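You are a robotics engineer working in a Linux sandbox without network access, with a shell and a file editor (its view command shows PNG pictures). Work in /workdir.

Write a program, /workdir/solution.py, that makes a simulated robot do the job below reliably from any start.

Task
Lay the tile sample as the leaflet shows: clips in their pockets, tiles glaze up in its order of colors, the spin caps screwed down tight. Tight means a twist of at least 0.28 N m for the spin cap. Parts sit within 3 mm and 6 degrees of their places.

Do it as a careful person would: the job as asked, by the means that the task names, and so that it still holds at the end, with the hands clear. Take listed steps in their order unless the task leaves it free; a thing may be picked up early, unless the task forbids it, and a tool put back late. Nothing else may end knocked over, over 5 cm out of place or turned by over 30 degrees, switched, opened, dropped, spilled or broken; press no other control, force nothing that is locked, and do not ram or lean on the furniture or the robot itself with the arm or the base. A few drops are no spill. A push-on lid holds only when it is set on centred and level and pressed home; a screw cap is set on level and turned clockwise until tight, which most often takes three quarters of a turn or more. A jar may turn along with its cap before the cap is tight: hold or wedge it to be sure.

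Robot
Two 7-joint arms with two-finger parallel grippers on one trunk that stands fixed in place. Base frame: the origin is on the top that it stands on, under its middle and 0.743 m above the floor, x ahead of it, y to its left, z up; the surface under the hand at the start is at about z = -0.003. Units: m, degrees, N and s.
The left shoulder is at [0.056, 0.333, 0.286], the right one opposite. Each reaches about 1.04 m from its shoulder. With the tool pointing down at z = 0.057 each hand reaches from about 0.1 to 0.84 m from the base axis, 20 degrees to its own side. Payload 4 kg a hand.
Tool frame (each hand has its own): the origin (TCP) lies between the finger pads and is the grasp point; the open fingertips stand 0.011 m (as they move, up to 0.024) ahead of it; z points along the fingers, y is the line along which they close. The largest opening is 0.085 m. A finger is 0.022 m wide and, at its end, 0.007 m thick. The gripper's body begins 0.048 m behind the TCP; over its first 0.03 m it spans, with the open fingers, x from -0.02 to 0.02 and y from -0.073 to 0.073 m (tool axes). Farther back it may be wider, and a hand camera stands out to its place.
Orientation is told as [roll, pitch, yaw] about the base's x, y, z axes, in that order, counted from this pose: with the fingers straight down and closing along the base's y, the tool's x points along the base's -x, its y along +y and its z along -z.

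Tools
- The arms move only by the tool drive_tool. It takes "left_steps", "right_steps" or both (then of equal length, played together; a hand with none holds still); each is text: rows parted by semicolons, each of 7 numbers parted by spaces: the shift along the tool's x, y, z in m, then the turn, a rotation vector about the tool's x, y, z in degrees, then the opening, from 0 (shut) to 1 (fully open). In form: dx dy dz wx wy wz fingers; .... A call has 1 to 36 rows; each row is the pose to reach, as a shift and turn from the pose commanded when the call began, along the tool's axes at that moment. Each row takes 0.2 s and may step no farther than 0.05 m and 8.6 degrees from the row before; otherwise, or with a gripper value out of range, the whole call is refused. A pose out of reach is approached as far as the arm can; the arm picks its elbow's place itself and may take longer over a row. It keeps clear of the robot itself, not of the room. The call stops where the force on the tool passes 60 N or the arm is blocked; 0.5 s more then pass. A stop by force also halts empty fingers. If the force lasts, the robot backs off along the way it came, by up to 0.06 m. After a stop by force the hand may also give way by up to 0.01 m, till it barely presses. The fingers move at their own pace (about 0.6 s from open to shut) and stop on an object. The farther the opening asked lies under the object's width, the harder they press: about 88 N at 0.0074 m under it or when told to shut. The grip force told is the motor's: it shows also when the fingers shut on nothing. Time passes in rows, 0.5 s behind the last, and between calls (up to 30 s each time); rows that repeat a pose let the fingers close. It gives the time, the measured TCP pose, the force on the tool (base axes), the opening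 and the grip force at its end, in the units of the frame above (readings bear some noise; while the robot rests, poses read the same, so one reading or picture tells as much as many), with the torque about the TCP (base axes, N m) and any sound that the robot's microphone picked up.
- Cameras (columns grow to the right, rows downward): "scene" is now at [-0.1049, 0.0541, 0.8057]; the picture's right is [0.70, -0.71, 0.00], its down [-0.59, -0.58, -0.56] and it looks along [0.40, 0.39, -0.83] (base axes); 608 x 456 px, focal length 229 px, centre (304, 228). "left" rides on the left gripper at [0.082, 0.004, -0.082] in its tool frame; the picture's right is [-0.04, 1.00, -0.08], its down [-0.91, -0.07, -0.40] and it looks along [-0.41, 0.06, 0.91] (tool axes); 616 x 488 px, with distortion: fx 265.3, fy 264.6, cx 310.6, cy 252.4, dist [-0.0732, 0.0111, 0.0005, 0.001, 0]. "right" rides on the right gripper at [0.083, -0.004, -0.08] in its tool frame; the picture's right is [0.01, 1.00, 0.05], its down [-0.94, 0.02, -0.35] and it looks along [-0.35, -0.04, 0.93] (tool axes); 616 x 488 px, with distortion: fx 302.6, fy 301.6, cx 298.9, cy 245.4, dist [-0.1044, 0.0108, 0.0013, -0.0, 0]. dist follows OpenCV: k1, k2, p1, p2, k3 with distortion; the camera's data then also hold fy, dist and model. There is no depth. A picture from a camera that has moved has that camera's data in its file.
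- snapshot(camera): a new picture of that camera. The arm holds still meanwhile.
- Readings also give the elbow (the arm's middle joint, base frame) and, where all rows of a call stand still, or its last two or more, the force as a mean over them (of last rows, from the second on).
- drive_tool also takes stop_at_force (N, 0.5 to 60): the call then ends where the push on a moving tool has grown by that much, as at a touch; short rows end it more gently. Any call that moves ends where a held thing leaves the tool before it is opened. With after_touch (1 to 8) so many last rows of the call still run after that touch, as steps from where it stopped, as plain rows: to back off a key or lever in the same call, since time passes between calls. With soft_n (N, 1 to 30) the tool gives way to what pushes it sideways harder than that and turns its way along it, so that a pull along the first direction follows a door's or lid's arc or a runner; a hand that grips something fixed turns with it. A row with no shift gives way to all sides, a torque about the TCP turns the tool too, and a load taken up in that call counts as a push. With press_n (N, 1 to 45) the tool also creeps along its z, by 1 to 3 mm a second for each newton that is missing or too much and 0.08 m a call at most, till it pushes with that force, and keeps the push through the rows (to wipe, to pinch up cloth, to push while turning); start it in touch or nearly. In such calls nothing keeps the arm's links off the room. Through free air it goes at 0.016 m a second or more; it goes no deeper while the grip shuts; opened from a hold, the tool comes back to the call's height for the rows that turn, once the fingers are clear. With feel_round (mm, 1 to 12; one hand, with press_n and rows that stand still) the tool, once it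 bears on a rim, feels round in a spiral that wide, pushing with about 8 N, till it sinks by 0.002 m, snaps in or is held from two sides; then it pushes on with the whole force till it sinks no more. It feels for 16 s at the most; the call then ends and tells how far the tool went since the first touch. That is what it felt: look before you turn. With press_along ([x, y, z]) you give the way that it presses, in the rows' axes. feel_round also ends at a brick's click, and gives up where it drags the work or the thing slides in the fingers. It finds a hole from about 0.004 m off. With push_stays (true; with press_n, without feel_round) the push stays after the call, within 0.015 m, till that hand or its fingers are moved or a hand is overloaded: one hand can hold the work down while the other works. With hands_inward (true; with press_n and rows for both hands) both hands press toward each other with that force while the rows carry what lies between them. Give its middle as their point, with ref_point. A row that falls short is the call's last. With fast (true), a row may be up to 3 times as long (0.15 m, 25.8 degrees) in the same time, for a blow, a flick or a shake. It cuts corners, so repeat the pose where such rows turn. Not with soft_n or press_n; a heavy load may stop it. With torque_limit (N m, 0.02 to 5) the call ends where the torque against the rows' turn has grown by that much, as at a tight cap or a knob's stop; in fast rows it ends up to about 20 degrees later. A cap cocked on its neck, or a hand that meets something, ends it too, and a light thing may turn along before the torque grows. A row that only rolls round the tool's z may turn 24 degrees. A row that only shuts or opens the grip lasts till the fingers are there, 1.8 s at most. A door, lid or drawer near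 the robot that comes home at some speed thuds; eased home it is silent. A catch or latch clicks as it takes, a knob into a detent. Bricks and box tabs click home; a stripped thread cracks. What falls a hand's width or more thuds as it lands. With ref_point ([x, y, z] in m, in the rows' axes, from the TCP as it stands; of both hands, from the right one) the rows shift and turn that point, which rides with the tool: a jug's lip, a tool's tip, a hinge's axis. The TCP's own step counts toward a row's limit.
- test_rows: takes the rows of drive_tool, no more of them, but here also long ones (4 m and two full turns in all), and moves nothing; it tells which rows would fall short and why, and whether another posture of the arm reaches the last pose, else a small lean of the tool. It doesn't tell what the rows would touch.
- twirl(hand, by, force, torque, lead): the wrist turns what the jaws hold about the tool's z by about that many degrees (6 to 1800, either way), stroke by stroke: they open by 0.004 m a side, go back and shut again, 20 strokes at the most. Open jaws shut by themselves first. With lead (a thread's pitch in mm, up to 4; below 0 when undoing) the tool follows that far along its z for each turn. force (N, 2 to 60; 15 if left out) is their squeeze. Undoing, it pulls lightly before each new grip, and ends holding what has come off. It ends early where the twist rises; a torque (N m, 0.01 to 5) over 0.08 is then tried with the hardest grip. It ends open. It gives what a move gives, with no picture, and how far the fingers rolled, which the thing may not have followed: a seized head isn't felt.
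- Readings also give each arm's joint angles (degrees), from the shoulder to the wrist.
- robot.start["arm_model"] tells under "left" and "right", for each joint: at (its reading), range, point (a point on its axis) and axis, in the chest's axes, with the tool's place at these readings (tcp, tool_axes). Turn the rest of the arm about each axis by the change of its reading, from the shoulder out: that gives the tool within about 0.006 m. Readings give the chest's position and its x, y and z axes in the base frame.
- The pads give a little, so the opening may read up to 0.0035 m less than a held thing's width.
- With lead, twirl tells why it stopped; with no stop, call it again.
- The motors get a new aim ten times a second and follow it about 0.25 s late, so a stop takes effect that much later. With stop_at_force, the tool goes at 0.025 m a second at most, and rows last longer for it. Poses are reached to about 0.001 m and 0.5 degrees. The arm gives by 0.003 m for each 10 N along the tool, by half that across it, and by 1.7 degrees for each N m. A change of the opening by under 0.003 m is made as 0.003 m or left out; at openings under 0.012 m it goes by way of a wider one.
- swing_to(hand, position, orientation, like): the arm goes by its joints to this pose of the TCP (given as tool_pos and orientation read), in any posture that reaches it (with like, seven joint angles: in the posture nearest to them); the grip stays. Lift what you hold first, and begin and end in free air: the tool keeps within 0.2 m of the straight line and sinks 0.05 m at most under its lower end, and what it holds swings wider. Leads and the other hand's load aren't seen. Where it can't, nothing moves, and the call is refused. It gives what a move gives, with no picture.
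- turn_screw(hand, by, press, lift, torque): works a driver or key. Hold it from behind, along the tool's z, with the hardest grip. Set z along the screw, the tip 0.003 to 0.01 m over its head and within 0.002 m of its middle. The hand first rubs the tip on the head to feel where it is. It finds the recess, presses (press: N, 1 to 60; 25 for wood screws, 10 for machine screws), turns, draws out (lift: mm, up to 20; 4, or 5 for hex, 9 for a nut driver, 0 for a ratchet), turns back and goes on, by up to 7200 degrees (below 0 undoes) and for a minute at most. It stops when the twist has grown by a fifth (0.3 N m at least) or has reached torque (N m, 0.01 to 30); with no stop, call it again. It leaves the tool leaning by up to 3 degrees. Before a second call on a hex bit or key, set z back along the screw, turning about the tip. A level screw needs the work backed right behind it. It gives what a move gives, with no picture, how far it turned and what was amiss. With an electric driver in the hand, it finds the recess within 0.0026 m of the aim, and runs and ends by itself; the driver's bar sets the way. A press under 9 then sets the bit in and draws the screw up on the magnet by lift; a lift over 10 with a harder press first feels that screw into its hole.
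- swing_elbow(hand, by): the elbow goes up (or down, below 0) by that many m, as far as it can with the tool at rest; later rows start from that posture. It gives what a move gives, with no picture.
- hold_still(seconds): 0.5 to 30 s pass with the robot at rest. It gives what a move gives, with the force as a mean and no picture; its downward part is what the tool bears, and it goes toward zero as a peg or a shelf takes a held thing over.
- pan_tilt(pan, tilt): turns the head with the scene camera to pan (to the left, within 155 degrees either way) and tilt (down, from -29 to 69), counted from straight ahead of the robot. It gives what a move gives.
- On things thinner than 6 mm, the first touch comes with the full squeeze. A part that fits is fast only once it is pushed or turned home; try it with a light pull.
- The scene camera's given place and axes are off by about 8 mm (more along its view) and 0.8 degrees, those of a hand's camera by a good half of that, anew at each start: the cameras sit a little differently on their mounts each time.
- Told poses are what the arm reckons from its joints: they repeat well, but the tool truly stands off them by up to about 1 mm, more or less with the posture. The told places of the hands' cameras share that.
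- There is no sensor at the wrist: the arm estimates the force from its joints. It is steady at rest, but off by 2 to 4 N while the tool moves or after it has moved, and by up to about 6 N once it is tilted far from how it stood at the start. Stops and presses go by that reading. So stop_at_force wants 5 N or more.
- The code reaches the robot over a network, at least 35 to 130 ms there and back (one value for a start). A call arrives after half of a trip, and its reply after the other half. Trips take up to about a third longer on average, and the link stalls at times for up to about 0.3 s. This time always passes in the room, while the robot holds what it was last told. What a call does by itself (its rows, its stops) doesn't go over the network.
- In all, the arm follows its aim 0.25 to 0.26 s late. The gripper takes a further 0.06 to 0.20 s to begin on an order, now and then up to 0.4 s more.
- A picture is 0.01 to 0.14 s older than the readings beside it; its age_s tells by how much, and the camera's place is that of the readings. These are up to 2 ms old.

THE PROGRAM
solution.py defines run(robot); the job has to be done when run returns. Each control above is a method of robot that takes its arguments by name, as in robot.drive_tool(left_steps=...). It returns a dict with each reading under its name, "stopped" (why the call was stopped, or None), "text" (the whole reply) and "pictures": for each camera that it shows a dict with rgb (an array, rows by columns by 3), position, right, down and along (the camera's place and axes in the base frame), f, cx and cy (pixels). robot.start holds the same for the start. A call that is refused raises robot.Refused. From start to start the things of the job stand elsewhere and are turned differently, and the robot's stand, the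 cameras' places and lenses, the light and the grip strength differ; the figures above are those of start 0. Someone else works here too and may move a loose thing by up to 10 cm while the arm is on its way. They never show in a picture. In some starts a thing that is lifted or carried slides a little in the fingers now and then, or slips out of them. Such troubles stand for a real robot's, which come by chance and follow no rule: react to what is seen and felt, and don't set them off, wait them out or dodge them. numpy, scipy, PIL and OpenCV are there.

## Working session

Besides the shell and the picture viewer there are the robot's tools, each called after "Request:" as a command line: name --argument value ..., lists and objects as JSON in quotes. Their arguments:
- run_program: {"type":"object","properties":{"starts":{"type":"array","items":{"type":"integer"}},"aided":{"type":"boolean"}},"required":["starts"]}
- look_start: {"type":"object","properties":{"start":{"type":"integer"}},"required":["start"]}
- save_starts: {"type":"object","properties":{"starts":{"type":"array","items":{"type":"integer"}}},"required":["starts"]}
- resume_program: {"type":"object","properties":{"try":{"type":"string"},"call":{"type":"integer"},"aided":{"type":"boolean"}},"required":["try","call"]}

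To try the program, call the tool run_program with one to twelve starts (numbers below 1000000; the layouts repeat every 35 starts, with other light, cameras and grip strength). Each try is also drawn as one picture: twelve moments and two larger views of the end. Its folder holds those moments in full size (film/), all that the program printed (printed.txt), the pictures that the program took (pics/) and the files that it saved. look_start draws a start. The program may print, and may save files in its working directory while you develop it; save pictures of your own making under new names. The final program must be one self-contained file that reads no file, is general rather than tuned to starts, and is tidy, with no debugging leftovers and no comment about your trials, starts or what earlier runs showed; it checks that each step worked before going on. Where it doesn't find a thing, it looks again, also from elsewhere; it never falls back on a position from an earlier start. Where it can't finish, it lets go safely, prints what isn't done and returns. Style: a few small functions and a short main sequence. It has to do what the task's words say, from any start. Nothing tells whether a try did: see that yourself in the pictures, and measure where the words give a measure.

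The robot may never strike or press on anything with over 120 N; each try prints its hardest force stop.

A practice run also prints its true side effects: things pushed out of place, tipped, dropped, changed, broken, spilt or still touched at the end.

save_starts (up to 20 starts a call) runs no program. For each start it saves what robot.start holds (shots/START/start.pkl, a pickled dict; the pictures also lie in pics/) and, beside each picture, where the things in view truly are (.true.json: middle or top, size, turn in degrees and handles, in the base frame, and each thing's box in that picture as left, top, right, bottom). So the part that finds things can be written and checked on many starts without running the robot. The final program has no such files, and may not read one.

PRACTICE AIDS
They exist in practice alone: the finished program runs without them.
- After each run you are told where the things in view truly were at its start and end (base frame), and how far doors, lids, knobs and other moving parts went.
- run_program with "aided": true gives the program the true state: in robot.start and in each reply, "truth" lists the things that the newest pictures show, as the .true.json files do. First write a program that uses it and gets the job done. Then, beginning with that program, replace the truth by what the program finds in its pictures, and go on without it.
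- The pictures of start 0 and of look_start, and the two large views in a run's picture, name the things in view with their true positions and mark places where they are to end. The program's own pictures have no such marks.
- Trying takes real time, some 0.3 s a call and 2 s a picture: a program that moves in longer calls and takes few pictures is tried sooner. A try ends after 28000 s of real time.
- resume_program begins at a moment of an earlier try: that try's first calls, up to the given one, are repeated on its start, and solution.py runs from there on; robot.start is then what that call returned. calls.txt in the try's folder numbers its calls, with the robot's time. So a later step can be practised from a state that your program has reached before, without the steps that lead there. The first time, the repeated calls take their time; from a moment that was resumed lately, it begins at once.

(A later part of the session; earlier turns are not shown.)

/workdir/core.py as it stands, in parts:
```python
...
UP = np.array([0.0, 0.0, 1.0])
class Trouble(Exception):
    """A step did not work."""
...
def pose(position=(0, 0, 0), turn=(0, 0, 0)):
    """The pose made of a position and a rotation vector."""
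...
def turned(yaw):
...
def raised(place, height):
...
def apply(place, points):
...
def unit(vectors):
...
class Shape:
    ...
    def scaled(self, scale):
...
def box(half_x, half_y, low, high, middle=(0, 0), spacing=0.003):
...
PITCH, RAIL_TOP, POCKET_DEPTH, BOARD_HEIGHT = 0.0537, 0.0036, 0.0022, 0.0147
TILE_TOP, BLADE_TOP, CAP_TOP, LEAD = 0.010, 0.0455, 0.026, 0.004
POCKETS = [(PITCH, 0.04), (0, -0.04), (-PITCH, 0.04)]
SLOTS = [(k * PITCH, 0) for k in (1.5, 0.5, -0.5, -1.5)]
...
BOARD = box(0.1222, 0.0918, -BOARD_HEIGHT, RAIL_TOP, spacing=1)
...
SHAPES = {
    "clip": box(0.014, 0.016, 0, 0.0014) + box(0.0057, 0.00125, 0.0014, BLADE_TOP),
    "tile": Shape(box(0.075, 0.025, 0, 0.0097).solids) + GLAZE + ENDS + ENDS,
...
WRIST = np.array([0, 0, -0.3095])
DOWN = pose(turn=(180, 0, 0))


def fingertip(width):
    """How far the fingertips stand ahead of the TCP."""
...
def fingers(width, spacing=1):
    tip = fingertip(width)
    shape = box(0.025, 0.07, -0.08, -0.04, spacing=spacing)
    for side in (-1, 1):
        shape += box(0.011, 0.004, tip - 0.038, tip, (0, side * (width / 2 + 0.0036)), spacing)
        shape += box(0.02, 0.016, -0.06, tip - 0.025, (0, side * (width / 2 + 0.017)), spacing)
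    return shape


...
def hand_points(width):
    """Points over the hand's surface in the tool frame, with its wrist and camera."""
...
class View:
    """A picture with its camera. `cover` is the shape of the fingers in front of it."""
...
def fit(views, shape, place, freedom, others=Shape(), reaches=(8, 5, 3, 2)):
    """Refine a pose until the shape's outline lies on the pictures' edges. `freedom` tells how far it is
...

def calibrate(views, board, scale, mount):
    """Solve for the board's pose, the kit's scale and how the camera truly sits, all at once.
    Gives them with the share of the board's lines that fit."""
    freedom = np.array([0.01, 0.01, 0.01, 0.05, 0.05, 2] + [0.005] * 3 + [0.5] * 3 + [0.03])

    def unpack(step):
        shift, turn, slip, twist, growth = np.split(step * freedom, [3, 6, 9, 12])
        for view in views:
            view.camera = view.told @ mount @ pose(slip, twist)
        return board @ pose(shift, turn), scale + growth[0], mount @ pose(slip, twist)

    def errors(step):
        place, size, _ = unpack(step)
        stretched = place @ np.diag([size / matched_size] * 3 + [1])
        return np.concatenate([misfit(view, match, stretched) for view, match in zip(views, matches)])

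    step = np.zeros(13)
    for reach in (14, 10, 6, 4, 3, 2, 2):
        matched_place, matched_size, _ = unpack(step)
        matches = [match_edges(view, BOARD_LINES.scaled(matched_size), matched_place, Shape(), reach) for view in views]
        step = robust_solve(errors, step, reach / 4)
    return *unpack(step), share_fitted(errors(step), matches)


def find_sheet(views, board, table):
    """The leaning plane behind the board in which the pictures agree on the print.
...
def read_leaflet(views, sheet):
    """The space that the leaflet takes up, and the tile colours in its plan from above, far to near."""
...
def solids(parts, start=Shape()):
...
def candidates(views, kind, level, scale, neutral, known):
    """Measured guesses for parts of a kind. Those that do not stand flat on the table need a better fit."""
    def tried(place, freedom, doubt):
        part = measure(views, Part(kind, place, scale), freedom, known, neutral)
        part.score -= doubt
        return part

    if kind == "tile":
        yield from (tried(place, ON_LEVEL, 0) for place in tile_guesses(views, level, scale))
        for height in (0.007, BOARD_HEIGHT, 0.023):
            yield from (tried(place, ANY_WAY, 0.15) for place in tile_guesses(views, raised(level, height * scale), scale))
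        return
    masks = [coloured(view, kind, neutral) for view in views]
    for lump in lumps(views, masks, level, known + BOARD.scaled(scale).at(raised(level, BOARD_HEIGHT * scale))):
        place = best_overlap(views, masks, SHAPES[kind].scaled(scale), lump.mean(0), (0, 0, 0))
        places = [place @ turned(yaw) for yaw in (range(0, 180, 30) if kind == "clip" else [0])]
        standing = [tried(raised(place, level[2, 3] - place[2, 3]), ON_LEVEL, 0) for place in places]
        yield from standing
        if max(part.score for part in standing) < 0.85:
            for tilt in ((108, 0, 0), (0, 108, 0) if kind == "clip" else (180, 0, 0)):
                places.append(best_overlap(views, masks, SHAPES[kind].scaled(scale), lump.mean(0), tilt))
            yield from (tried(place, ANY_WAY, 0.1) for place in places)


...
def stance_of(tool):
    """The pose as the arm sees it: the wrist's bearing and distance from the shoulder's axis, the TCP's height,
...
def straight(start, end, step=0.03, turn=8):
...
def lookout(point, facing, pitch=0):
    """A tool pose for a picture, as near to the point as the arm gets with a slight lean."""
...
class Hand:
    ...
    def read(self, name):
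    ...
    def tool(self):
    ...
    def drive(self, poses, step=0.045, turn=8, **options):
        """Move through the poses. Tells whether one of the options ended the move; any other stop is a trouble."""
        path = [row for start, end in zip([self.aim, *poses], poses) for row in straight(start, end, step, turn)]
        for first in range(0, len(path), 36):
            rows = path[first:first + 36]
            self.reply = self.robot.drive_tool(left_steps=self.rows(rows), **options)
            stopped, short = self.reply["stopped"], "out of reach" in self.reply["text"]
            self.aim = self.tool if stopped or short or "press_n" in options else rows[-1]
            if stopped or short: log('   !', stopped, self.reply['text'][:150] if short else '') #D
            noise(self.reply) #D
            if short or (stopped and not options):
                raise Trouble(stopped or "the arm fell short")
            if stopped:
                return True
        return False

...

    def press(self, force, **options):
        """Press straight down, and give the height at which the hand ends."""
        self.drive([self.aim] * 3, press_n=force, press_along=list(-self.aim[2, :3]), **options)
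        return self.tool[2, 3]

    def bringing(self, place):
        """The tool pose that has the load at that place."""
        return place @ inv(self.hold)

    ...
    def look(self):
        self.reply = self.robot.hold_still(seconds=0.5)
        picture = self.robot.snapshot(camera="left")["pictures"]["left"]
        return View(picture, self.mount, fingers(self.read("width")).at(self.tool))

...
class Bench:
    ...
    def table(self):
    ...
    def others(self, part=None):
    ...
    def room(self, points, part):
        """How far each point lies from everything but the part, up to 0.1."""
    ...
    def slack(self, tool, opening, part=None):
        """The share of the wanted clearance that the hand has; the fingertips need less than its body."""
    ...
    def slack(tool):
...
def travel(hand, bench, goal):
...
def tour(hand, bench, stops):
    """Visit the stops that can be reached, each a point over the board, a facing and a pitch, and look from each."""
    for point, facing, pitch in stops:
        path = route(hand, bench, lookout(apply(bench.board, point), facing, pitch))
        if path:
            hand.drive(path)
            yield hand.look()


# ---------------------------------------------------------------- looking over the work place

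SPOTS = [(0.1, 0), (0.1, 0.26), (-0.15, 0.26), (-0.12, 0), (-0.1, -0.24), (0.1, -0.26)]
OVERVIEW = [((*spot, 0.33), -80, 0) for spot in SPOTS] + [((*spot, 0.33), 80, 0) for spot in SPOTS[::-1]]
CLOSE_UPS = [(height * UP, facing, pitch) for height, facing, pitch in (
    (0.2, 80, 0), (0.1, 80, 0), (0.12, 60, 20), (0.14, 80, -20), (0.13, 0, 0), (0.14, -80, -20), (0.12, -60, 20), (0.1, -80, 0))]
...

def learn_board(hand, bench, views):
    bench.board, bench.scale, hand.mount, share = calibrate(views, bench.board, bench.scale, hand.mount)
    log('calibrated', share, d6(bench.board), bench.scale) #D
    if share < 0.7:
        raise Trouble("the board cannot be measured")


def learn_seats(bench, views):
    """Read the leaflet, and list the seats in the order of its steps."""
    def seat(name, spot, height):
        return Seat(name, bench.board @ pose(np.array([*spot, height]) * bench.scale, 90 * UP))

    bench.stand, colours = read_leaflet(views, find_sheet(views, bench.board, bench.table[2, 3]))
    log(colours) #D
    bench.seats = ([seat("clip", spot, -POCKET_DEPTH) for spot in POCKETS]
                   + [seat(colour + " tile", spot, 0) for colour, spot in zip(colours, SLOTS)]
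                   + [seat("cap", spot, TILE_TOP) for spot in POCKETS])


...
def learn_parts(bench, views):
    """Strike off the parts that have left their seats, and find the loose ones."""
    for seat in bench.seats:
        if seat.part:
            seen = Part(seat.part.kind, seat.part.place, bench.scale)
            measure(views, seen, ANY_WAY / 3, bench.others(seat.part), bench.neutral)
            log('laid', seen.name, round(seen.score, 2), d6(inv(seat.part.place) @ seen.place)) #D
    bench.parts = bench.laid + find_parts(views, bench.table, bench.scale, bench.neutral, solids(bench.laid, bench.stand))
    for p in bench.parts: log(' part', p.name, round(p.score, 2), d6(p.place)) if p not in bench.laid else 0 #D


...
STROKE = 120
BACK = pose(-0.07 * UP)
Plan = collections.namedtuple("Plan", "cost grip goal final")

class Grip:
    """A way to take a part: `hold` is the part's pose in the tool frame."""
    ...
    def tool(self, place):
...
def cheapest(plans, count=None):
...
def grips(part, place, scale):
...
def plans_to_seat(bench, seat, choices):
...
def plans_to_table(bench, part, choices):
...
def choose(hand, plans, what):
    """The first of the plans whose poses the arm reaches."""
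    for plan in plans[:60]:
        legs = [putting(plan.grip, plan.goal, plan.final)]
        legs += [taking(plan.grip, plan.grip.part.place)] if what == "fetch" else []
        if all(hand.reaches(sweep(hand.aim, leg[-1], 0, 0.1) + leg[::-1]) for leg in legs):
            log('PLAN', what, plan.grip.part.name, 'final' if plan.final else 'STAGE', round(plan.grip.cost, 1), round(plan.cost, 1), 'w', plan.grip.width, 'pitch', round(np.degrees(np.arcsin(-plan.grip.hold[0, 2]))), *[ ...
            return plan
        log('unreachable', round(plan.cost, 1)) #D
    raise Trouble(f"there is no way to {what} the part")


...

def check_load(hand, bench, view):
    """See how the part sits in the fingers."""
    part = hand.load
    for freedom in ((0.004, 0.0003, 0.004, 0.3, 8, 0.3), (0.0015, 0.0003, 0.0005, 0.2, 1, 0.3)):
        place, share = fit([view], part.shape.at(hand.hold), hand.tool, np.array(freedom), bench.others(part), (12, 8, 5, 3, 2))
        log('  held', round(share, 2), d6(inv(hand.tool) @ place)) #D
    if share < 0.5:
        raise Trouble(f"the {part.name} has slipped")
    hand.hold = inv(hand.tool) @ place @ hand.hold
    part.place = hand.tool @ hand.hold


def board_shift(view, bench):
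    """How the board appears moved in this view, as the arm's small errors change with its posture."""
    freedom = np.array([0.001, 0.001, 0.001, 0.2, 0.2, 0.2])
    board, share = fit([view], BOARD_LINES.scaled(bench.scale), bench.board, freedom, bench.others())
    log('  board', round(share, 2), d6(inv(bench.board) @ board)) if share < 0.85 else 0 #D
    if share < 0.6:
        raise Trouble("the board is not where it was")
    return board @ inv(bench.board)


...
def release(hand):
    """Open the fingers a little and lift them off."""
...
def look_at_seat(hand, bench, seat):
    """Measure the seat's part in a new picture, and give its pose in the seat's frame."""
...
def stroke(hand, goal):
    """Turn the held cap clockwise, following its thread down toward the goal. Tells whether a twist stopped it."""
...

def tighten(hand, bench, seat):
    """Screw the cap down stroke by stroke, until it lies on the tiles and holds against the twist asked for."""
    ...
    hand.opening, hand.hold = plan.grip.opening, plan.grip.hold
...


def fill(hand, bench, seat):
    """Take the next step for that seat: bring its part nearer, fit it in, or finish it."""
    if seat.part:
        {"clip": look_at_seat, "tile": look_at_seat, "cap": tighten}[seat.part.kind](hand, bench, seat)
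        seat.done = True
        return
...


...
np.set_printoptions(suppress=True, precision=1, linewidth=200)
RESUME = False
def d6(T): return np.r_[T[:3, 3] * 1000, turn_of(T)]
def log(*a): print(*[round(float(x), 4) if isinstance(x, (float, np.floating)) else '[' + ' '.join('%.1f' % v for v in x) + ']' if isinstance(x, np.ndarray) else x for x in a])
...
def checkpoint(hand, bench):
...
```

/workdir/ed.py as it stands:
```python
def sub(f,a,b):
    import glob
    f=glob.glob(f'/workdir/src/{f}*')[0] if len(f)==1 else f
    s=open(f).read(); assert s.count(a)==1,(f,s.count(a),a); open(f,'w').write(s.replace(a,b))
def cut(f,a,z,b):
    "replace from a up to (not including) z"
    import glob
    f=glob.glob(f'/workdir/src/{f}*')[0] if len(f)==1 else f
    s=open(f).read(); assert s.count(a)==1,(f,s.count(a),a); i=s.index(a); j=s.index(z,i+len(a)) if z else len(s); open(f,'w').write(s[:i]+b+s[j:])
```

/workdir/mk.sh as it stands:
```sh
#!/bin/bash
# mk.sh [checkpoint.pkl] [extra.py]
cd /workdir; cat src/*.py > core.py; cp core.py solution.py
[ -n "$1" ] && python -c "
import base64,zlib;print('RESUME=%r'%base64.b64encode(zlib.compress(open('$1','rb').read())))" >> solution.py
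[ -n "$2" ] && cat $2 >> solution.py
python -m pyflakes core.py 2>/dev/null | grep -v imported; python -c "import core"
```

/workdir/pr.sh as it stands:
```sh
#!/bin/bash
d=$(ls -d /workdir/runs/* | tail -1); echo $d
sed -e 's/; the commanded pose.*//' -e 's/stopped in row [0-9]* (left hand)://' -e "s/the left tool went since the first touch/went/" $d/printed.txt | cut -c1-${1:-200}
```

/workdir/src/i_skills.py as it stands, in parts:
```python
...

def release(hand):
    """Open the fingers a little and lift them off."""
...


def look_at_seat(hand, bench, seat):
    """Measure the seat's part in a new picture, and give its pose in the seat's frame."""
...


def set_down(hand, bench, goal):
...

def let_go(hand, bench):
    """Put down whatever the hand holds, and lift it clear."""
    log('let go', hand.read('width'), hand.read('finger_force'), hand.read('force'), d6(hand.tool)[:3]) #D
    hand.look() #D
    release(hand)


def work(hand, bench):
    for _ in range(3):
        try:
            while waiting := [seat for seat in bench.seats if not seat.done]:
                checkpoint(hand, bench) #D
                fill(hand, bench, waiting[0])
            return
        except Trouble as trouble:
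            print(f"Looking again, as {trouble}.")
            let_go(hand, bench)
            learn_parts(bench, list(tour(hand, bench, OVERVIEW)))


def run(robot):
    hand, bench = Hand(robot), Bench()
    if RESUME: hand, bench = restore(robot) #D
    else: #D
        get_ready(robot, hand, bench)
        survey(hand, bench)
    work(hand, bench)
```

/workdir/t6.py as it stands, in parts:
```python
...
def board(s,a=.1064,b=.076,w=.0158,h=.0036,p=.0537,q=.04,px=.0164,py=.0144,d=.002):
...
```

```bash
cd /workdir && python - <<'E'
from ed import *
sub('b','box(0.014, 0.016, 0, 0.0014) + box(0.0057, 0.00125, 0.0014, BLADE_TOP)','box(0.014, 0.016, 0.0023, 0.0024) + box(0.0055, 0.00125, 0.0024, BLADE_TOP)')
sub('b','box(0.025, 0.07, -0.08, -0.04, spacing=spacing)','box(0.025, 0.07, -0.1, -0.056, spacing=spacing)')
sub('f','''        return View(picture, self.mount''','''        open('looks.txt', 'a').write(' '.join(map(str, [self.reply['clock'], self.read('width'), *self.tool.ravel(), *self.hold.ravel()])) + '\\n') #D
        return View(picture, self.mount''')
sub('f',"            if stopped or short: log(","            if short or (stopped and 'asked' not in stopped): log(")
sub('h',"hand.reply['clock']) #D","hand.reply['clock'], 'real', round(time.time() - T0)) #D")
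sub('z',"RESUME = False","RESUME = False; T0 = time.time()")
cut('i','def check_load(','def board_shift(','''def check_load(hand, bench, view):
    """Make sure that the part is in the fingers, and see whether it has slid."""
    part, freedom = hand.load, np.array([0.004, 0.0003, 0.004, 0.3, 8, 0.3])
    shape = part.shape.at(hand.hold)
    place, share = fit([view], shape, hand.tool, freedom, bench.others(part), (14, 8, 5, 3, 2))
    slide = inv(hand.tool) @ place
    moved = norm(apply(slide, shape.corners()) - shape.corners(), axis=1).max()
    log('  held', round(share, 2), d6(slide), round(moved * 1e3, 1), hand.read('width'), 'SLID' if moved > 0.0035 else '') #D
    if share < 0.5:
        raise Trouble(f"the {part.name} has slipped")
    if moved > 0.0035:
        hand.hold = slide @ hand.hold
    part.place = hand.tool @ hand.hold


''')
cut('i','def tighten(','def fill(','''def reach_over(hand, bench, seat):
    """Bring the open hand over a part that is in its seat, ready to take it, and give the plan for that."""
    plan = choose(hand, cheapest(plans_to_seat(bench, seat, grips(seat.part, seat.place, bench.scale))), "reach")
    hand.opening, hand.hold = plan.grip.opening, plan.grip.hold
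    travel(hand, bench, hand.bringing(raised(plan.goal, 0.06)))
    return plan


def bed_tile(hand, bench, seat):
    """As long as the tile rides on a rail, press on it with the fingertips and slide it home."""
    for _ in range(5):
        travel(hand, bench, lookout(seat.place[:3, 3] + 0.11 * UP, np.copysign(80, stance_of(hand.aim)[3])))
        offset = look_at_seat(hand, bench, seat)
        corners = seat.part.shape.corners()
        if (apply(offset, corners) - corners)[:, 2].max() < 0.0023 and norm(offset[:2, 3]) < 0.0022:
            return
        goal = reach_over(hand, bench, seat).goal
        hand.opening = 0.012
        hand.drive([hand.bringing(raised(goal, 0.016))], 0.01)
        hand.press(10)
        log('  rub', d6(inv(goal) @ hand.tool @ hand.hold), hand.read('force')) #D
        away = seat.place[:3, :2] @ offset[:2, 3]
        hand.press(10, -away - 0.002 * unit(away))
        log('  rubbed', d6(inv(goal) @ hand.tool @ hand.hold), hand.read('force')) #D
        release(hand)
    raise Trouble(f"the {seat.name} does not lie flat")


def held_twist(hand, opening):
    """Open the fingers, and give the twist that they held until then."""
    twist = hand.read("ft_torque")[2]
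    hand.grip(opening)
    return twist - hand.read("ft_torque")[2]


def tighten(hand, bench, seat):
    """Screw the cap down stroke by stroke, until it lies on the tiles and holds against the twist asked for."""
    _, grip, goal, _ = reach_over(hand, bench, seat)
    stops = 0
    for count in range(26):
        if count % 5 == 0 or stops:
            gap = look_at_seat(hand, bench, seat)[2, 3]
        hand.drive([hand.bringing(raised(goal, gap))], 0.01)
        hand.grip(grip.width - 0.01)
        if stroke(hand, goal):
            stops += 1
            hand.drive([hand.bringing(hand.aim @ hand.hold @ turned(-min(stops, 4)))])
        at, f = d6(inv(goal) @ hand.tool @ hand.hold), hand.read('force') #D
        twist = held_twist(hand, grip.opening)
        log('  stroke', count, stops, twist, f, at) if stops or count % 5 == 4 else 0 #D
        if twist > TIGHT and gap < 0.002:
            return hand.drive([raised(hand.aim, 0.055)], 0.012)
        gap = max(gap - LEAD * STROKE / 360, 0)
    raise Trouble("a cap does not get tight")


''')
sub('i','"tile": look_at_seat','"tile": bed_tile')
sub('b',"POCKETS = ","TIGHT = 0.28 + 0.12\nPOCKETS = ")
cut('f','    def press(','    def bringing','''    def press(self, force, shift=0 * UP, **options):
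        """Press straight down while moving by the shift, and give the height at which the hand ends."""
        path = [pose(shift * share) @ self.aim for share in (0.25, 0.5, 0.75, 1)]
        self.drive(path, press_n=force, press_along=list(-self.aim[2, :3]), **options)
        return self.tool[2, 3]

''')
E
cat > rs.sh <<'E'
#!/bin/bash
# rs.sh run time [extra]: build for resuming at a checkpoint, print the call number
d=$(ls -d /workdir/runs/$1* | head -1); f=$(ls $d/cp_$2*.pkl | head -1); t=$(basename $f .pkl | cut -c4-); /workdir/mk.sh $f $3
awk -v t=$t '$2>t-0.5 && $2<t+0.5' $d/calls.txt; basename $d
E
chmod +x rs.sh; grep -A4 " 488.7 s" runs/021_start9/calls.txt; ./rs.sh 021 498.3
```

```text
381 488.7 s snapshot
382 489.6 s drive_tool
383 490.4 s drive_tool
384 493.3 s drive_tool
385 494.7 s drive_tool
388 498.3 s hold_still
389 498.4 s snapshot
021_start9
```

```bash
cd /workdir && ./rs.sh 021 497.2
```

```text
387 497.2 s drive_tool
021_start9
```

Request:
resume_program --try "021_start9" --call 387 --aided true

```text
start 9: the program ran to its end; ended at 970 s after 339 calls; force stops 0; side effects: none; picture: runs/022_start9/film.png
truly, at the start (base frame, m): green sample tile middle [0.276, 0.598, 0.005], turned -82.0 degrees; white sample tile middle [0.069, 0.55, 0.005], turned -138.0 degrees; orange sample tile middle [0.349, 0.597, 0.005], turned 94.0 degrees; blue sample tile middle [0.436, 0.618, 0.005], turned 93.0 degrees; leveling clip middle [0.274, 0.143, 0.023], turned 19.0 degrees; leveling clip middle [0.183, 0.476, 0.023], turned -56.0 degrees; leveling clip middle [0.218, 0.228, 0.023], turned 161.0 degrees; spin cap middle [0.047, 0.234, 0.013], turned 109.0 degrees; spin cap middle [0.412, 0.166, 0.013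], turned -21.0 degrees; spin cap middle [0.182, 0.113, 0.013], turned -44.0 degrees; gooseneck spout middle [0.436, -0.042, 0.107], turned -179.0 degrees; soap pump middle [0.334, -0.076, 0.044], turned -159.0 degrees; blue valve cartridge middle [0.272, -0.098, 0.038], turned -89.0 degrees; red valve cartridge middle [0.212, -0.099, 0.038], turned -89.0 degrees; bonnet nut middle [0.262, -0.233, 0.007], turned -49.0 degrees; tile leaflet middle [0.59, 0.36, 0.138], turned -89.0 degrees
truly, at the end (base frame, m): green sample tile middle [0.405, 0.357, 0.019], turned -89.0 degrees; white sample tile middle [0.351, 0.357, 0.019], turned -88.0 degrees; orange sample tile middle [0.349, 0.597, 0.005], turned 94.0 degrees; blue sample tile middle [0.436, 0.618, 0.005], turned 93.0 degrees; leveling clip middle [0.377, 0.398, 0.035], turned 91.0 degrees; leveling clip middle [0.266, 0.397, 0.035], turned -89.0 degrees; leveling clip middle [0.321, 0.316, 0.035], turned -89.0 degrees; spin cap middle [0.047, 0.234, 0.013], turned 109.0 degrees; spin cap middle [0.412, 0.166, 0.013], turned -21.0 degrees; spin cap middle [0.182, 0.113, 0.013], turned -44.0 degrees; tile leaflet middle [0.59, 0.36, 0.138], turned -89.0 degrees; spout ring middle [0.233, -0.639, 0.009], turned -89.0 degrees; trim bell middle [0.323, -0.638, 0.016], turned -89.0 degrees; trim bell middle [0.413, -0.637, 0.016], turned -89.0 degrees
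.74 [1.2 -0.3 -0.3 -0.5 2.4 -0.0]
laid green tile 0.78 [-0.6 0.2 -0.3 -0.4 0.0 -0.8]
laid white tile 1.0 [-0.6 -2.7 -1.5 0.7 0.5 0.1]
 part blue tile 1.0 [435.8 617.5 -0.7 0.0 -0.0 92.7]
 part orange tile 1.0 [349.0 596.8 -0.6 0.0 -0.0 93.8]
 part green tile 0.62 [404.4 356.7 -0.6 0.0 -0.0 90.8]
 part cap 0.96 [47.0 234.2 -0.5 -0.0 -0.0 46.0]
 part cap 0.96 [181.4 112.8 -0.5 0.0 0.0 -123.3]
 part cap 0.94 [411.8 166.1 -0.5 0.0 0.0 13.6]
  AFTER white tile 1.0 [0.5 -1.8 1.5 -0.1 -0.7 1.4] board [0.0 -0.2 -0.2]
PLAN reach white tile final 0.0 0.2 w 0.0509 pitch 0 [5.5 290.2 48.6 85.2 -0.0 0.0] 836.0 real 627
  rub [-1.1 -0.3 8.1 -0.0 0.1 -0.3] [-2.2, -0.1, 10.4]
  rubbed [-1.2 2.7 8.1 -0.1 -0.0 -0.4] [-0.1, 3.2, 9.0]
  AFTER white tile 1.0 [0.5 1.6 1.5 -0.9 -0.7 1.2] board [0.0 -0.1 0.0]
PLAN reach white tile final 0.0 0.2 w 0.0509 pitch 0 [5.5 290.2 48.6 85.2 -0.0 0.0] 848.3 real 638
  rub [-1.1 0.5 8.1 -0.0 0.1 -0.1] [-2.3, -0.4, 11.2]
  rubbed [-1.4 -2.7 8.0 -0.0 -0.0 -0.2] [-2.8, 1.5, 11.6]
  AFTER white tile 1.0 [0.4 -0.1 1.4 -0.7 -0.6 1.2] board [-0.1 -0.1 0.0]
PLAN reach white tile final 0.0 0.2 w 0.0509 pitch 0 [5.5 290.2 48.6 85.2 -0.0 0.0] 860.4 real 648
  rub [-1.3 0.4 8.0 -0.0 0.1 0.4] [-0.6, 0.7, 9.6]
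  rubbed [-1.3 0.6 8.0 -0.0 -0.1 0.4] [-1.5, 5.6, 12.6]
  AFTER white tile 1.0 [0.7 0.6 1.5 -1.1 -0.7 1.7] board [-0.2 -0.0 -0.1]
PLAN reach white tile final 0.0 0.2 w 0.0509 pitch 0 [5.5 290.2 48.6 85.2 -0.0 0.0] 872.5 real 658
  rub [-2.9 -0.1 7.9 -0.1 0.3 -0.3] [-1.1, -0.4, 12.1]
  rubbed [-3.2 -1.9 8.1 -0.0 0.1 -0.3] [-1.0, 3.4, 8.5]
  AFTER white tile 1.0 [0.4 1.4 1.5 -0.4 -0.7 1.1] board [-0.1 -0.1 0.2]
PLAN reach white tile final 0.0 0.2 w 0.0509 pitch 0 [5.5 290.2 48.6 85.2 -0.0 0.0] 884.5 real 668
  rub [-1.8 0.4 8.0 0.2 0.2 0.0] [-0.1, 1.5, 8.7]
  rubbed [-1.8 -2.3 7.9 0.3 0.2 -0.1] [-1.7, 1.8, 8.3]
Looking again, as the white tile does not lie flat.
let go 0.0175 0.1 [-0.7, -0.7, -1.1] [350.2 355.0 100.2]
laid clip 0.65 [1.3 -0.6 0.4 0.2 1.4 0.3]
laid clip 0.72 [1.8 -0.2 -0.4 -0.1 2.0 -0.6]
laid clip 0.75 [1.3 -0.4 -0.4 -0.6 2.1 -0.2]
laid green tile 0.73 [-0.6 -0.2 -0.5 -0.3 -0.1 -0.6]
laid white tile 1.0 [-0.6 -3.5 -1.6 0.3 0.6 -0.0]
 part blue tile 1.0 [436.1 617.5 -0.7 0.0 -0.0 92.7]
 part orange tile 0.98 [349.2 596.9 -0.7 0.0 -0.0 93.8]
 part white tile 0.68 [350.0 356.2 -0.6 0.0 -0.0 92.2]
 part cap 0.97 [47.2 234.3 -0.6 0.0 -0.0 -98.0]
 part cap 0.97 [181.6 112.8 -0.5 0.0 -0.0 -4.4]
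 part cap 0.94 [412.0 166.1 -0.5 0.0 0.0 -6.3]
```

```bash
cd /workdir; ./pr.sh 170 | grep -v "^ part\|seen\|square" | head -130
```

```text
/workdir/runs/022_start9
  AFTER white tile 1.0 [-2.3 -0.7 3.2 -0.2 0.7 0.5] board [0.4 0.0 0.7]
PLAN reach white tile final 0.0 0.2 w 0.0509 pitch 0 [5.5 290.2 48.6 85.2 -0.0 0.0] 500.0 real 329
  rub [0.6 -0.4 9.8 0.1 0.2 -0.2] [-2.1, 0.1, 11.5]
  rubbed [2.9 2.0 7.9 0.1 0.1 -0.4] [-1.2, -2.7, 9.8]
  AFTER white tile 1.0 [1.2 -1.3 1.7 -0.2 -0.9 0.5] board [-0.1 -0.2 0.2]
PLAN reach white tile final 0.0 0.2 w 0.0509 pitch 0 [5.5 290.2 48.6 85.2 -0.0 0.0] 512.0 real 338
  rub [1.9 0.0 8.1 0.2 -0.1 0.0] [-2.9, -0.2, 9.9]
  rubbed [0.7 1.2 7.8 -0.0 -0.2 0.1] [-0.3, 4.9, 8.9]
  AFTER white tile 1.0 [0.1 1.2 1.5 0.1 -0.6 0.4] board [-0.1 -0.0 -0.1]
PLAN reach white tile final 0.0 0.2 w 0.0509 pitch 0 [5.5 290.2 48.6 85.2 -0.0 0.0] 524.3 real 348
  rub [-1.4 1.1 7.9 0.1 -0.0 0.0] [-1.1, -1.1, 11.1]
  rubbed [-1.5 -0.7 8.0 0.2 -0.0 0.0] [-2.5, -1.2, 11.2]
  AFTER white tile 1.0 [0.4 -1.4 1.5 0.0 -0.7 0.4] board [-0.3 -0.1 -0.2]
PLAN reach white tile final 0.0 0.2 w 0.0509 pitch 0 [5.5 290.2 48.6 85.2 -0.0 0.0] 536.5 real 357
  rub [-0.5 -0.3 8.0 -0.0 -0.0 0.0] [-3.0, -0.6, 11.4]
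  rubbed [-0.4 2.6 8.0 -0.0 -0.1 0.0] [-0.2, 1.5, 8.5]
  AFTER white tile 1.0 [0.2 1.3 1.5 -0.4 -0.5 0.7] board [-0.0 0.1 -0.3]
PLAN reach white tile final 0.0 0.2 w 0.0509 pitch 0 [5.5 290.2 48.6 85.2 -0.0 0.0] 548.3 real 367
  rub [-0.4 0.3 7.8 -0.0 0.2 -0.1] [-0.8, -0.5, 9.2]
  rubbed [-0.7 -2.1 7.8 0.1 0.2 -0.1] [-2.6, -0.4, 10.0]
Looking again, as the white tile does not lie flat.
let go 0.0171 0.0 [-0.4, 0.3, -0.5] [350.4 356.5 100.6]
laid clip 0.61 [0.8 -0.3 0.3 0.4 1.6 0.1]
laid clip 0.72 [1.5 -0.1 0.1 -0.4 1.7 -0.9]
laid clip 0.74 [1.1 -0.3 -0.1 -0.4 2.1 -0.1]
laid green tile 0.68 [-0.1 -0.4 -0.9 1.8 0.5 0.0]
laid white tile 1.0 [-0.6 -3.1 -1.4 0.1 0.4 0.2]
  AFTER white tile 1.0 [0.3 -1.5 1.7 0.3 -0.7 0.8] board [-0.1 0.1 0.1]
PLAN reach white tile final 0.0 0.2 w 0.0509 pitch 0 [5.5 290.2 48.6 85.2 -0.0 0.0] 667.2 real 474
  rub [-0.7 0.5 8.0 0.1 -0.0 -0.1] [-0.8, -0.9, 9.4]
  rubbed [-0.5 3.3 8.0 -0.0 -0.1 -0.2] [1.1, 1.4, 9.0]
  AFTER white tile 1.0 [0.2 1.0 1.5 -0.0 -0.6 0.6] board [-0.0 0.1 -0.0]
PLAN reach white tile final 0.0 0.2 w 0.0509 pitch 0 [5.5 290.2 48.6 85.2 -0.0 0.0] 679.5 real 485
  rub [-1.3 0.3 7.8 0.1 -0.0 -0.1] [-1.1, 0.1, 11.9]
  rubbed [-1.2 -1.6 8.0 0.1 -0.0 -0.2] [-1.7, 0.6, 9.3]
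  AFTER white tile 1.0 [0.2 -1.2 1.6 0.2 -0.7 0.4] board [-0.2 -0.0 -0.2]
PLAN reach white tile final 0.0 0.2 w 0.0509 pitch 0 [5.5 290.2 48.6 85.2 -0.0 0.0] 691.8 real 496
  rub [-1.0 0.2 7.9 -0.0 -0.0 0.1] [-1.2, -0.3, 10.7]
  rubbed [-1.1 2.7 8.2 -0.0 -0.0 0.1] [-0.2, 0.1, 10.1]
  AFTER white tile 1.0 [0.6 -1.9 1.6 0.0 -0.7 1.6] board [-0.2 0.2 -0.1]
PLAN reach white tile final 0.0 0.2 w 0.0509 pitch 0 [5.5 290.2 48.6 85.2 -0.0 0.0] 704.0 real 506
  rub [-0.3 0.8 8.1 0.2 0.1 0.1] [-1.2, -0.2, 9.0]
  rubbed [-0.4 3.3 7.8 0.1 -0.0 0.0] [0.4, 1.2, 8.8]
  AFTER white tile 1.0 [0.5 0.7 1.6 -0.9 -0.7 1.4] board [-0.2 0.0 0.2]
PLAN reach white tile final 0.0 0.2 w 0.0509 pitch 0 [5.5 290.2 48.6 85.2 -0.0 0.0] 716.3 real 517
  rub [-1.3 1.4 8.1 0.1 0.1 0.3] [-0.9, 1.0, 13.1]
  rubbed [-1.8 0.3 8.1 0.1 -0.0 0.3] [-1.2, 3.0, 10.1]
Looking again, as the white tile does not lie flat.
let go 0.0168 0.0 [-0.8, -0.2, -0.5] [348.9 354.8 101.4]
laid clip 0.63 [1.4 -0.2 0.3 0.6 1.3 -0.1]
laid clip 0.7 [1.5 -0.1 -0.3 0.0 2.2 -0.6]
laid clip 0.74 [1.2 -0.3 -0.3 -0.5 2.4 -0.0]
laid green tile 0.78 [-0.6 0.2 -0.3 -0.4 0.0 -0.8]
laid white tile 1.0 [-0.6 -2.7 -1.5 0.7 0.5 0.1]
  AFTER white tile 1.0 [0.5 -1.8 1.5 -0.1 -0.7 1.4] board [0.0 -0.2 -0.2]
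PLAN reach white tile final 0.0 0.2 w 0.0509 pitch 0 [5.5 290.2 48.6 85.2 -0.0 0.0] 836.0 real 627
  rub [-1.1 -0.3 8.1 -0.0 0.1 -0.3] [-2.2, -0.1, 10.4]
  rubbed [-1.2 2.7 8.1 -0.1 -0.0 -0.4] [-0.1, 3.2, 9.0]
  AFTER white tile 1.0 [0.5 1.6 1.5 -0.9 -0.7 1.2] board [0.0 -0.1 0.0]
PLAN reach white tile final 0.0 0.2 w 0.0509 pitch 0 [5.5 290.2 48.6 85.2 -0.0 0.0] 848.3 real 638
  rub [-1.1 0.5 8.1 -0.0 0.1 -0.1] [-2.3, -0.4, 11.2]
  rubbed [-1.4 -2.7 8.0 -0.0 -0.0 -0.2] [-2.8, 1.5, 11.6]
  AFTER white tile 1.0 [0.4 -0.1 1.4 -0.7 -0.6 1.2] board [-0.1 -0.1 0.0]
PLAN reach white tile final 0.0 0.2 w 0.0509 pitch 0 [5.5 290.2 48.6 85.2 -0.0 0.0] 860.4 real 648
  rub [-1.3 0.4 8.0 -0.0 0.1 0.4] [-0.6, 0.7, 9.6]
  rubbed [-1.3 0.6 8.0 -0.0 -0.1 0.4] [-1.5, 5.6, 12.6]
  AFTER white tile 1.0 [0.7 0.6 1.5 -1.1 -0.7 1.7] board [-0.2 -0.0 -0.1]
PLAN reach white tile final 0.0 0.2 w 0.0509 pitch 0 [5.5 290.2 48.6 85.2 -0.0 0.0] 872.5 real 658
  rub [-2.9 -0.1 7.9 -0.1 0.3 -0.3] [-1.1, -0.4, 12.1]
  rubbed [-3.2 -1.9 8.1 -0.0 0.1 -0.3] [-1.0, 3.4, 8.5]
  AFTER white tile 1.0 [0.4 1.4 1.5 -0.4 -0.7 1.1] board [-0.1 -0.1 0.2]
PLAN reach white tile final 0.0 0.2 w 0.0509 pitch 0 [5.5 290.2 48.6 85.2 -0.0 0.0] 884.5 real 668
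  rub [-1.8 0.4 8.0 0.2 0.2 0.0] [-0.1, 1.5, 8.7]
  rubbed [-1.8 -2.3 7.9 0.3 0.2 -0.1] [-1.7, 1.8, 8.3]
Looking again, as the white tile does not lie flat.
let go 0.0175 0.1 [-0.7, -0.7, -1.1] [350.2 355.0 100.2]
laid clip 0.65 [1.3 -0.6 0.4 0.2 1.4 0.3]
laid clip 0.72 [1.8 -0.2 -0.4 -0.1 2.0 -0.6]
laid clip 0.75 [1.3 -0.4 -0.4 -0.6 2.1 -0.2]
laid green tile 0.73 [-0.6 -0.2 -0.5 -0.3 -0.1 -0.6]
laid white tile 1.0 [-0.6 -3.5 -1.6 0.3 0.6 -0.0]
```

```bash
cd /workdir && python - <<'E'
from ed import *
sub('d','def calibrate(views, board, scale, mount):','def calibrate(views, board, scale, mount, height_doubt):')
sub('d','[0.01, 0.01, 0.01, 0.05, 0.05, 2]','[0.01, 0.01, height_doubt, 0.05, 0.05, 2]')
sub('g','def learn_board(hand, bench, views):','def learn_board(hand, bench, views, height_doubt):')
sub('g','bench.scale, hand.mount)\n','bench.scale, hand.mount, height_doubt)\n')
sub('g','''    learn_board(hand, bench, views)
    learn_seats(bench, views)
    learn_board(hand, bench, views + list(tour(hand, bench, CLOSE_UPS)))
    learn_seats(bench, views)
''','''    learn_board(hand, bench, views, 0.01)
    bench.stand, colours = read_leaflet(views, find_sheet(views, bench.board, bench.table[2, 3]))
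    close_ups = list(tour(hand, bench, CLOSE_UPS))
    bench.board = raised(bench.board, probe(hand, bench, bench.board[:3, 3]))
    release(hand, bench)
    learn_board(hand, bench, views + close_ups, 0)
    learn_seats(bench, colours)
''')
sub('g','''def learn_seats(bench, views):
    """Read the leaflet, and list the seats in the order of its steps."""''','''def learn_seats(bench, colours):
    """List the seats in the order of the leaflet's steps."""''')
sub('g','''    bench.stand, colours = read_leaflet(views, find_sheet(views, bench.board, bench.table[2, 3]))
    log(colours)''','''    log(colours)''')
sub('g','''

# ---------------------------------------------------------------- looking over''','''

def release(hand, bench):
    """Open the fingers a little and lift them off, upward or backward, where there is more room."""
    hand.load = None
    hand.grip(max(hand.read("width") + 0.005, 0.013))
    ways = [straight(hand.aim, end, 0.012) for end in (raised(hand.aim, 0.055), hand.aim @ BACK)]
    hand.drive(max(ways, key=lambda way: min(bench.slack(tool, hand.opening) for tool in way[1:])))


def probe(hand, bench, point):
    """Press the shut fingers on the surface at the point. Gives how much higher than the point it is."""
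    def hover(facing):
        tool = lookout(point + fingertip(0) * UP, facing)
        return raised(tool, point[2] + 0.012 - apply(tool, hand_points(0))[:, 2].min())

    facings = sorted(range(-80, 81, 20), key=lambda facing: abs(facing - stance_of(hand.aim)[3]))
    above = max(map(hover, facings), key=lambda tool: bench.slack(raised(tool, -0.006), 0))
    hand.opening = 0
    travel(hand, bench, raised(above, 0.05))
    hand.drive([above], 0.01)
    excess = hand.press(10) - above[2, 3] + 0.012
    log('  probe', round(excess * 1e3, 1), stance_of(above)[3:]) #D
    return excess


# ---------------------------------------------------------------- looking over''')
sub('h','BACK = pose(-0.07 * UP)\n','')
sub('b','DOWN = pose(turn=(180, 0, 0))\n','DOWN = pose(turn=(180, 0, 0))\nBACK = pose(-0.07 * UP)\n')
cut('i','def release(','def look_at_seat','')
cut('i','def bed_tile(','def held_twist','''def bed_tile(hand, bench, seat):
    """Feel whether the tile lies flat. As long as it rides on a rail, slide it home under the fingertips."""
    for _ in range(6):
        travel(hand, bench, lookout(seat.place[:3, 3] + 0.1 * UP, np.copysign(80, stance_of(hand.aim)[3])))
        offset = look_at_seat(hand, bench, seat)
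        excess = probe(hand, bench, seat.place[:3, 3] + TILE_TOP * bench.scale * UP)
        if excess < 0.001 and norm(offset[:2, 3]) < 0.0024:
            return release(hand, bench)
        way = unit(np.degrees(offset[:2, 2]) - 1000 * offset[:2, 3])
        hand.press(10, seat.place[:3, :2] @ way * (abs(way @ offset[:2, 3]) + 0.001))
        log('  RUBBED', way, hand.read('force')) #D
        release(hand, bench)
    raise Trouble(f"the {seat.name} does not lie flat")


''')
s=open('/workdir/src/i_skills.py').read().replace('release(hand)','release(hand, bench)'); open('/workdir/src/i_skills.py','w').write(s)
cut('i','def let_go(','def run(','''def let_go(hand, bench):
    """Put down whatever the hand still holds, and lift it clear."""
    log('let go', hand.read('width'), hand.read('finger_force'), hand.read('force'), d6(hand.tool)[:3], hand.reply['clock']) #D
    hand.look() #D
    if not hand.load or hand.read("width") < max(hand.opening + 0.004, 0.0015):
        return release(hand, bench)
    hand.drive([raised(hand.aim, max(bench.board[2, 3] + 0.06 - (hand.aim @ hand.hold)[2, 3], 0))], 0.01)
    grip = Grip(hand.load, hand.hold, hand.read("width"), 0)
    set_down(hand, bench, choose(hand, cheapest(plans_to_table(bench, hand.load, [grip])), "put down").goal)


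def work(hand, bench):
    for attempt in range(5):
        try:
            if attempt:
                let_go(hand, bench)
                learn_parts(bench, list(tour(hand, bench, OVERVIEW)))
            while waiting := [seat for seat in bench.seats if not seat.done]:
                checkpoint(hand, bench) #D
                fill(hand, bench, waiting[0])
            return
        except Trouble as trouble:
            print(f"Looking again, as {trouble}.")
            if 'no way' in str(trouble): return #D


''')
sub('i','''    _, grip, goal, _ = reach_over(hand, bench, seat)
''','''    if QUICK: return #D
    _, grip, goal, _ = reach_over(hand, bench, seat)
''')
sub('z',"RESUME = False;","RESUME = False; QUICK = True;")
sub('g','''    for point, facing, pitch in stops:
''','''    for point, facing, pitch in stops:
        hand.opening = 0.085 if hand.aim[2, 3] > 0.1 else hand.opening
''')
sub('g',"solids(bench.laid, bench.stand))","solids(bench.laid, bench.stand + BOARD.scaled(bench.scale).at(bench.board)))")
sub('e',"known + BOARD.scaled(scale).at(raised(level, BOARD_HEIGHT * scale))","known")
E
./mk.sh
```

```text
(no output)
```

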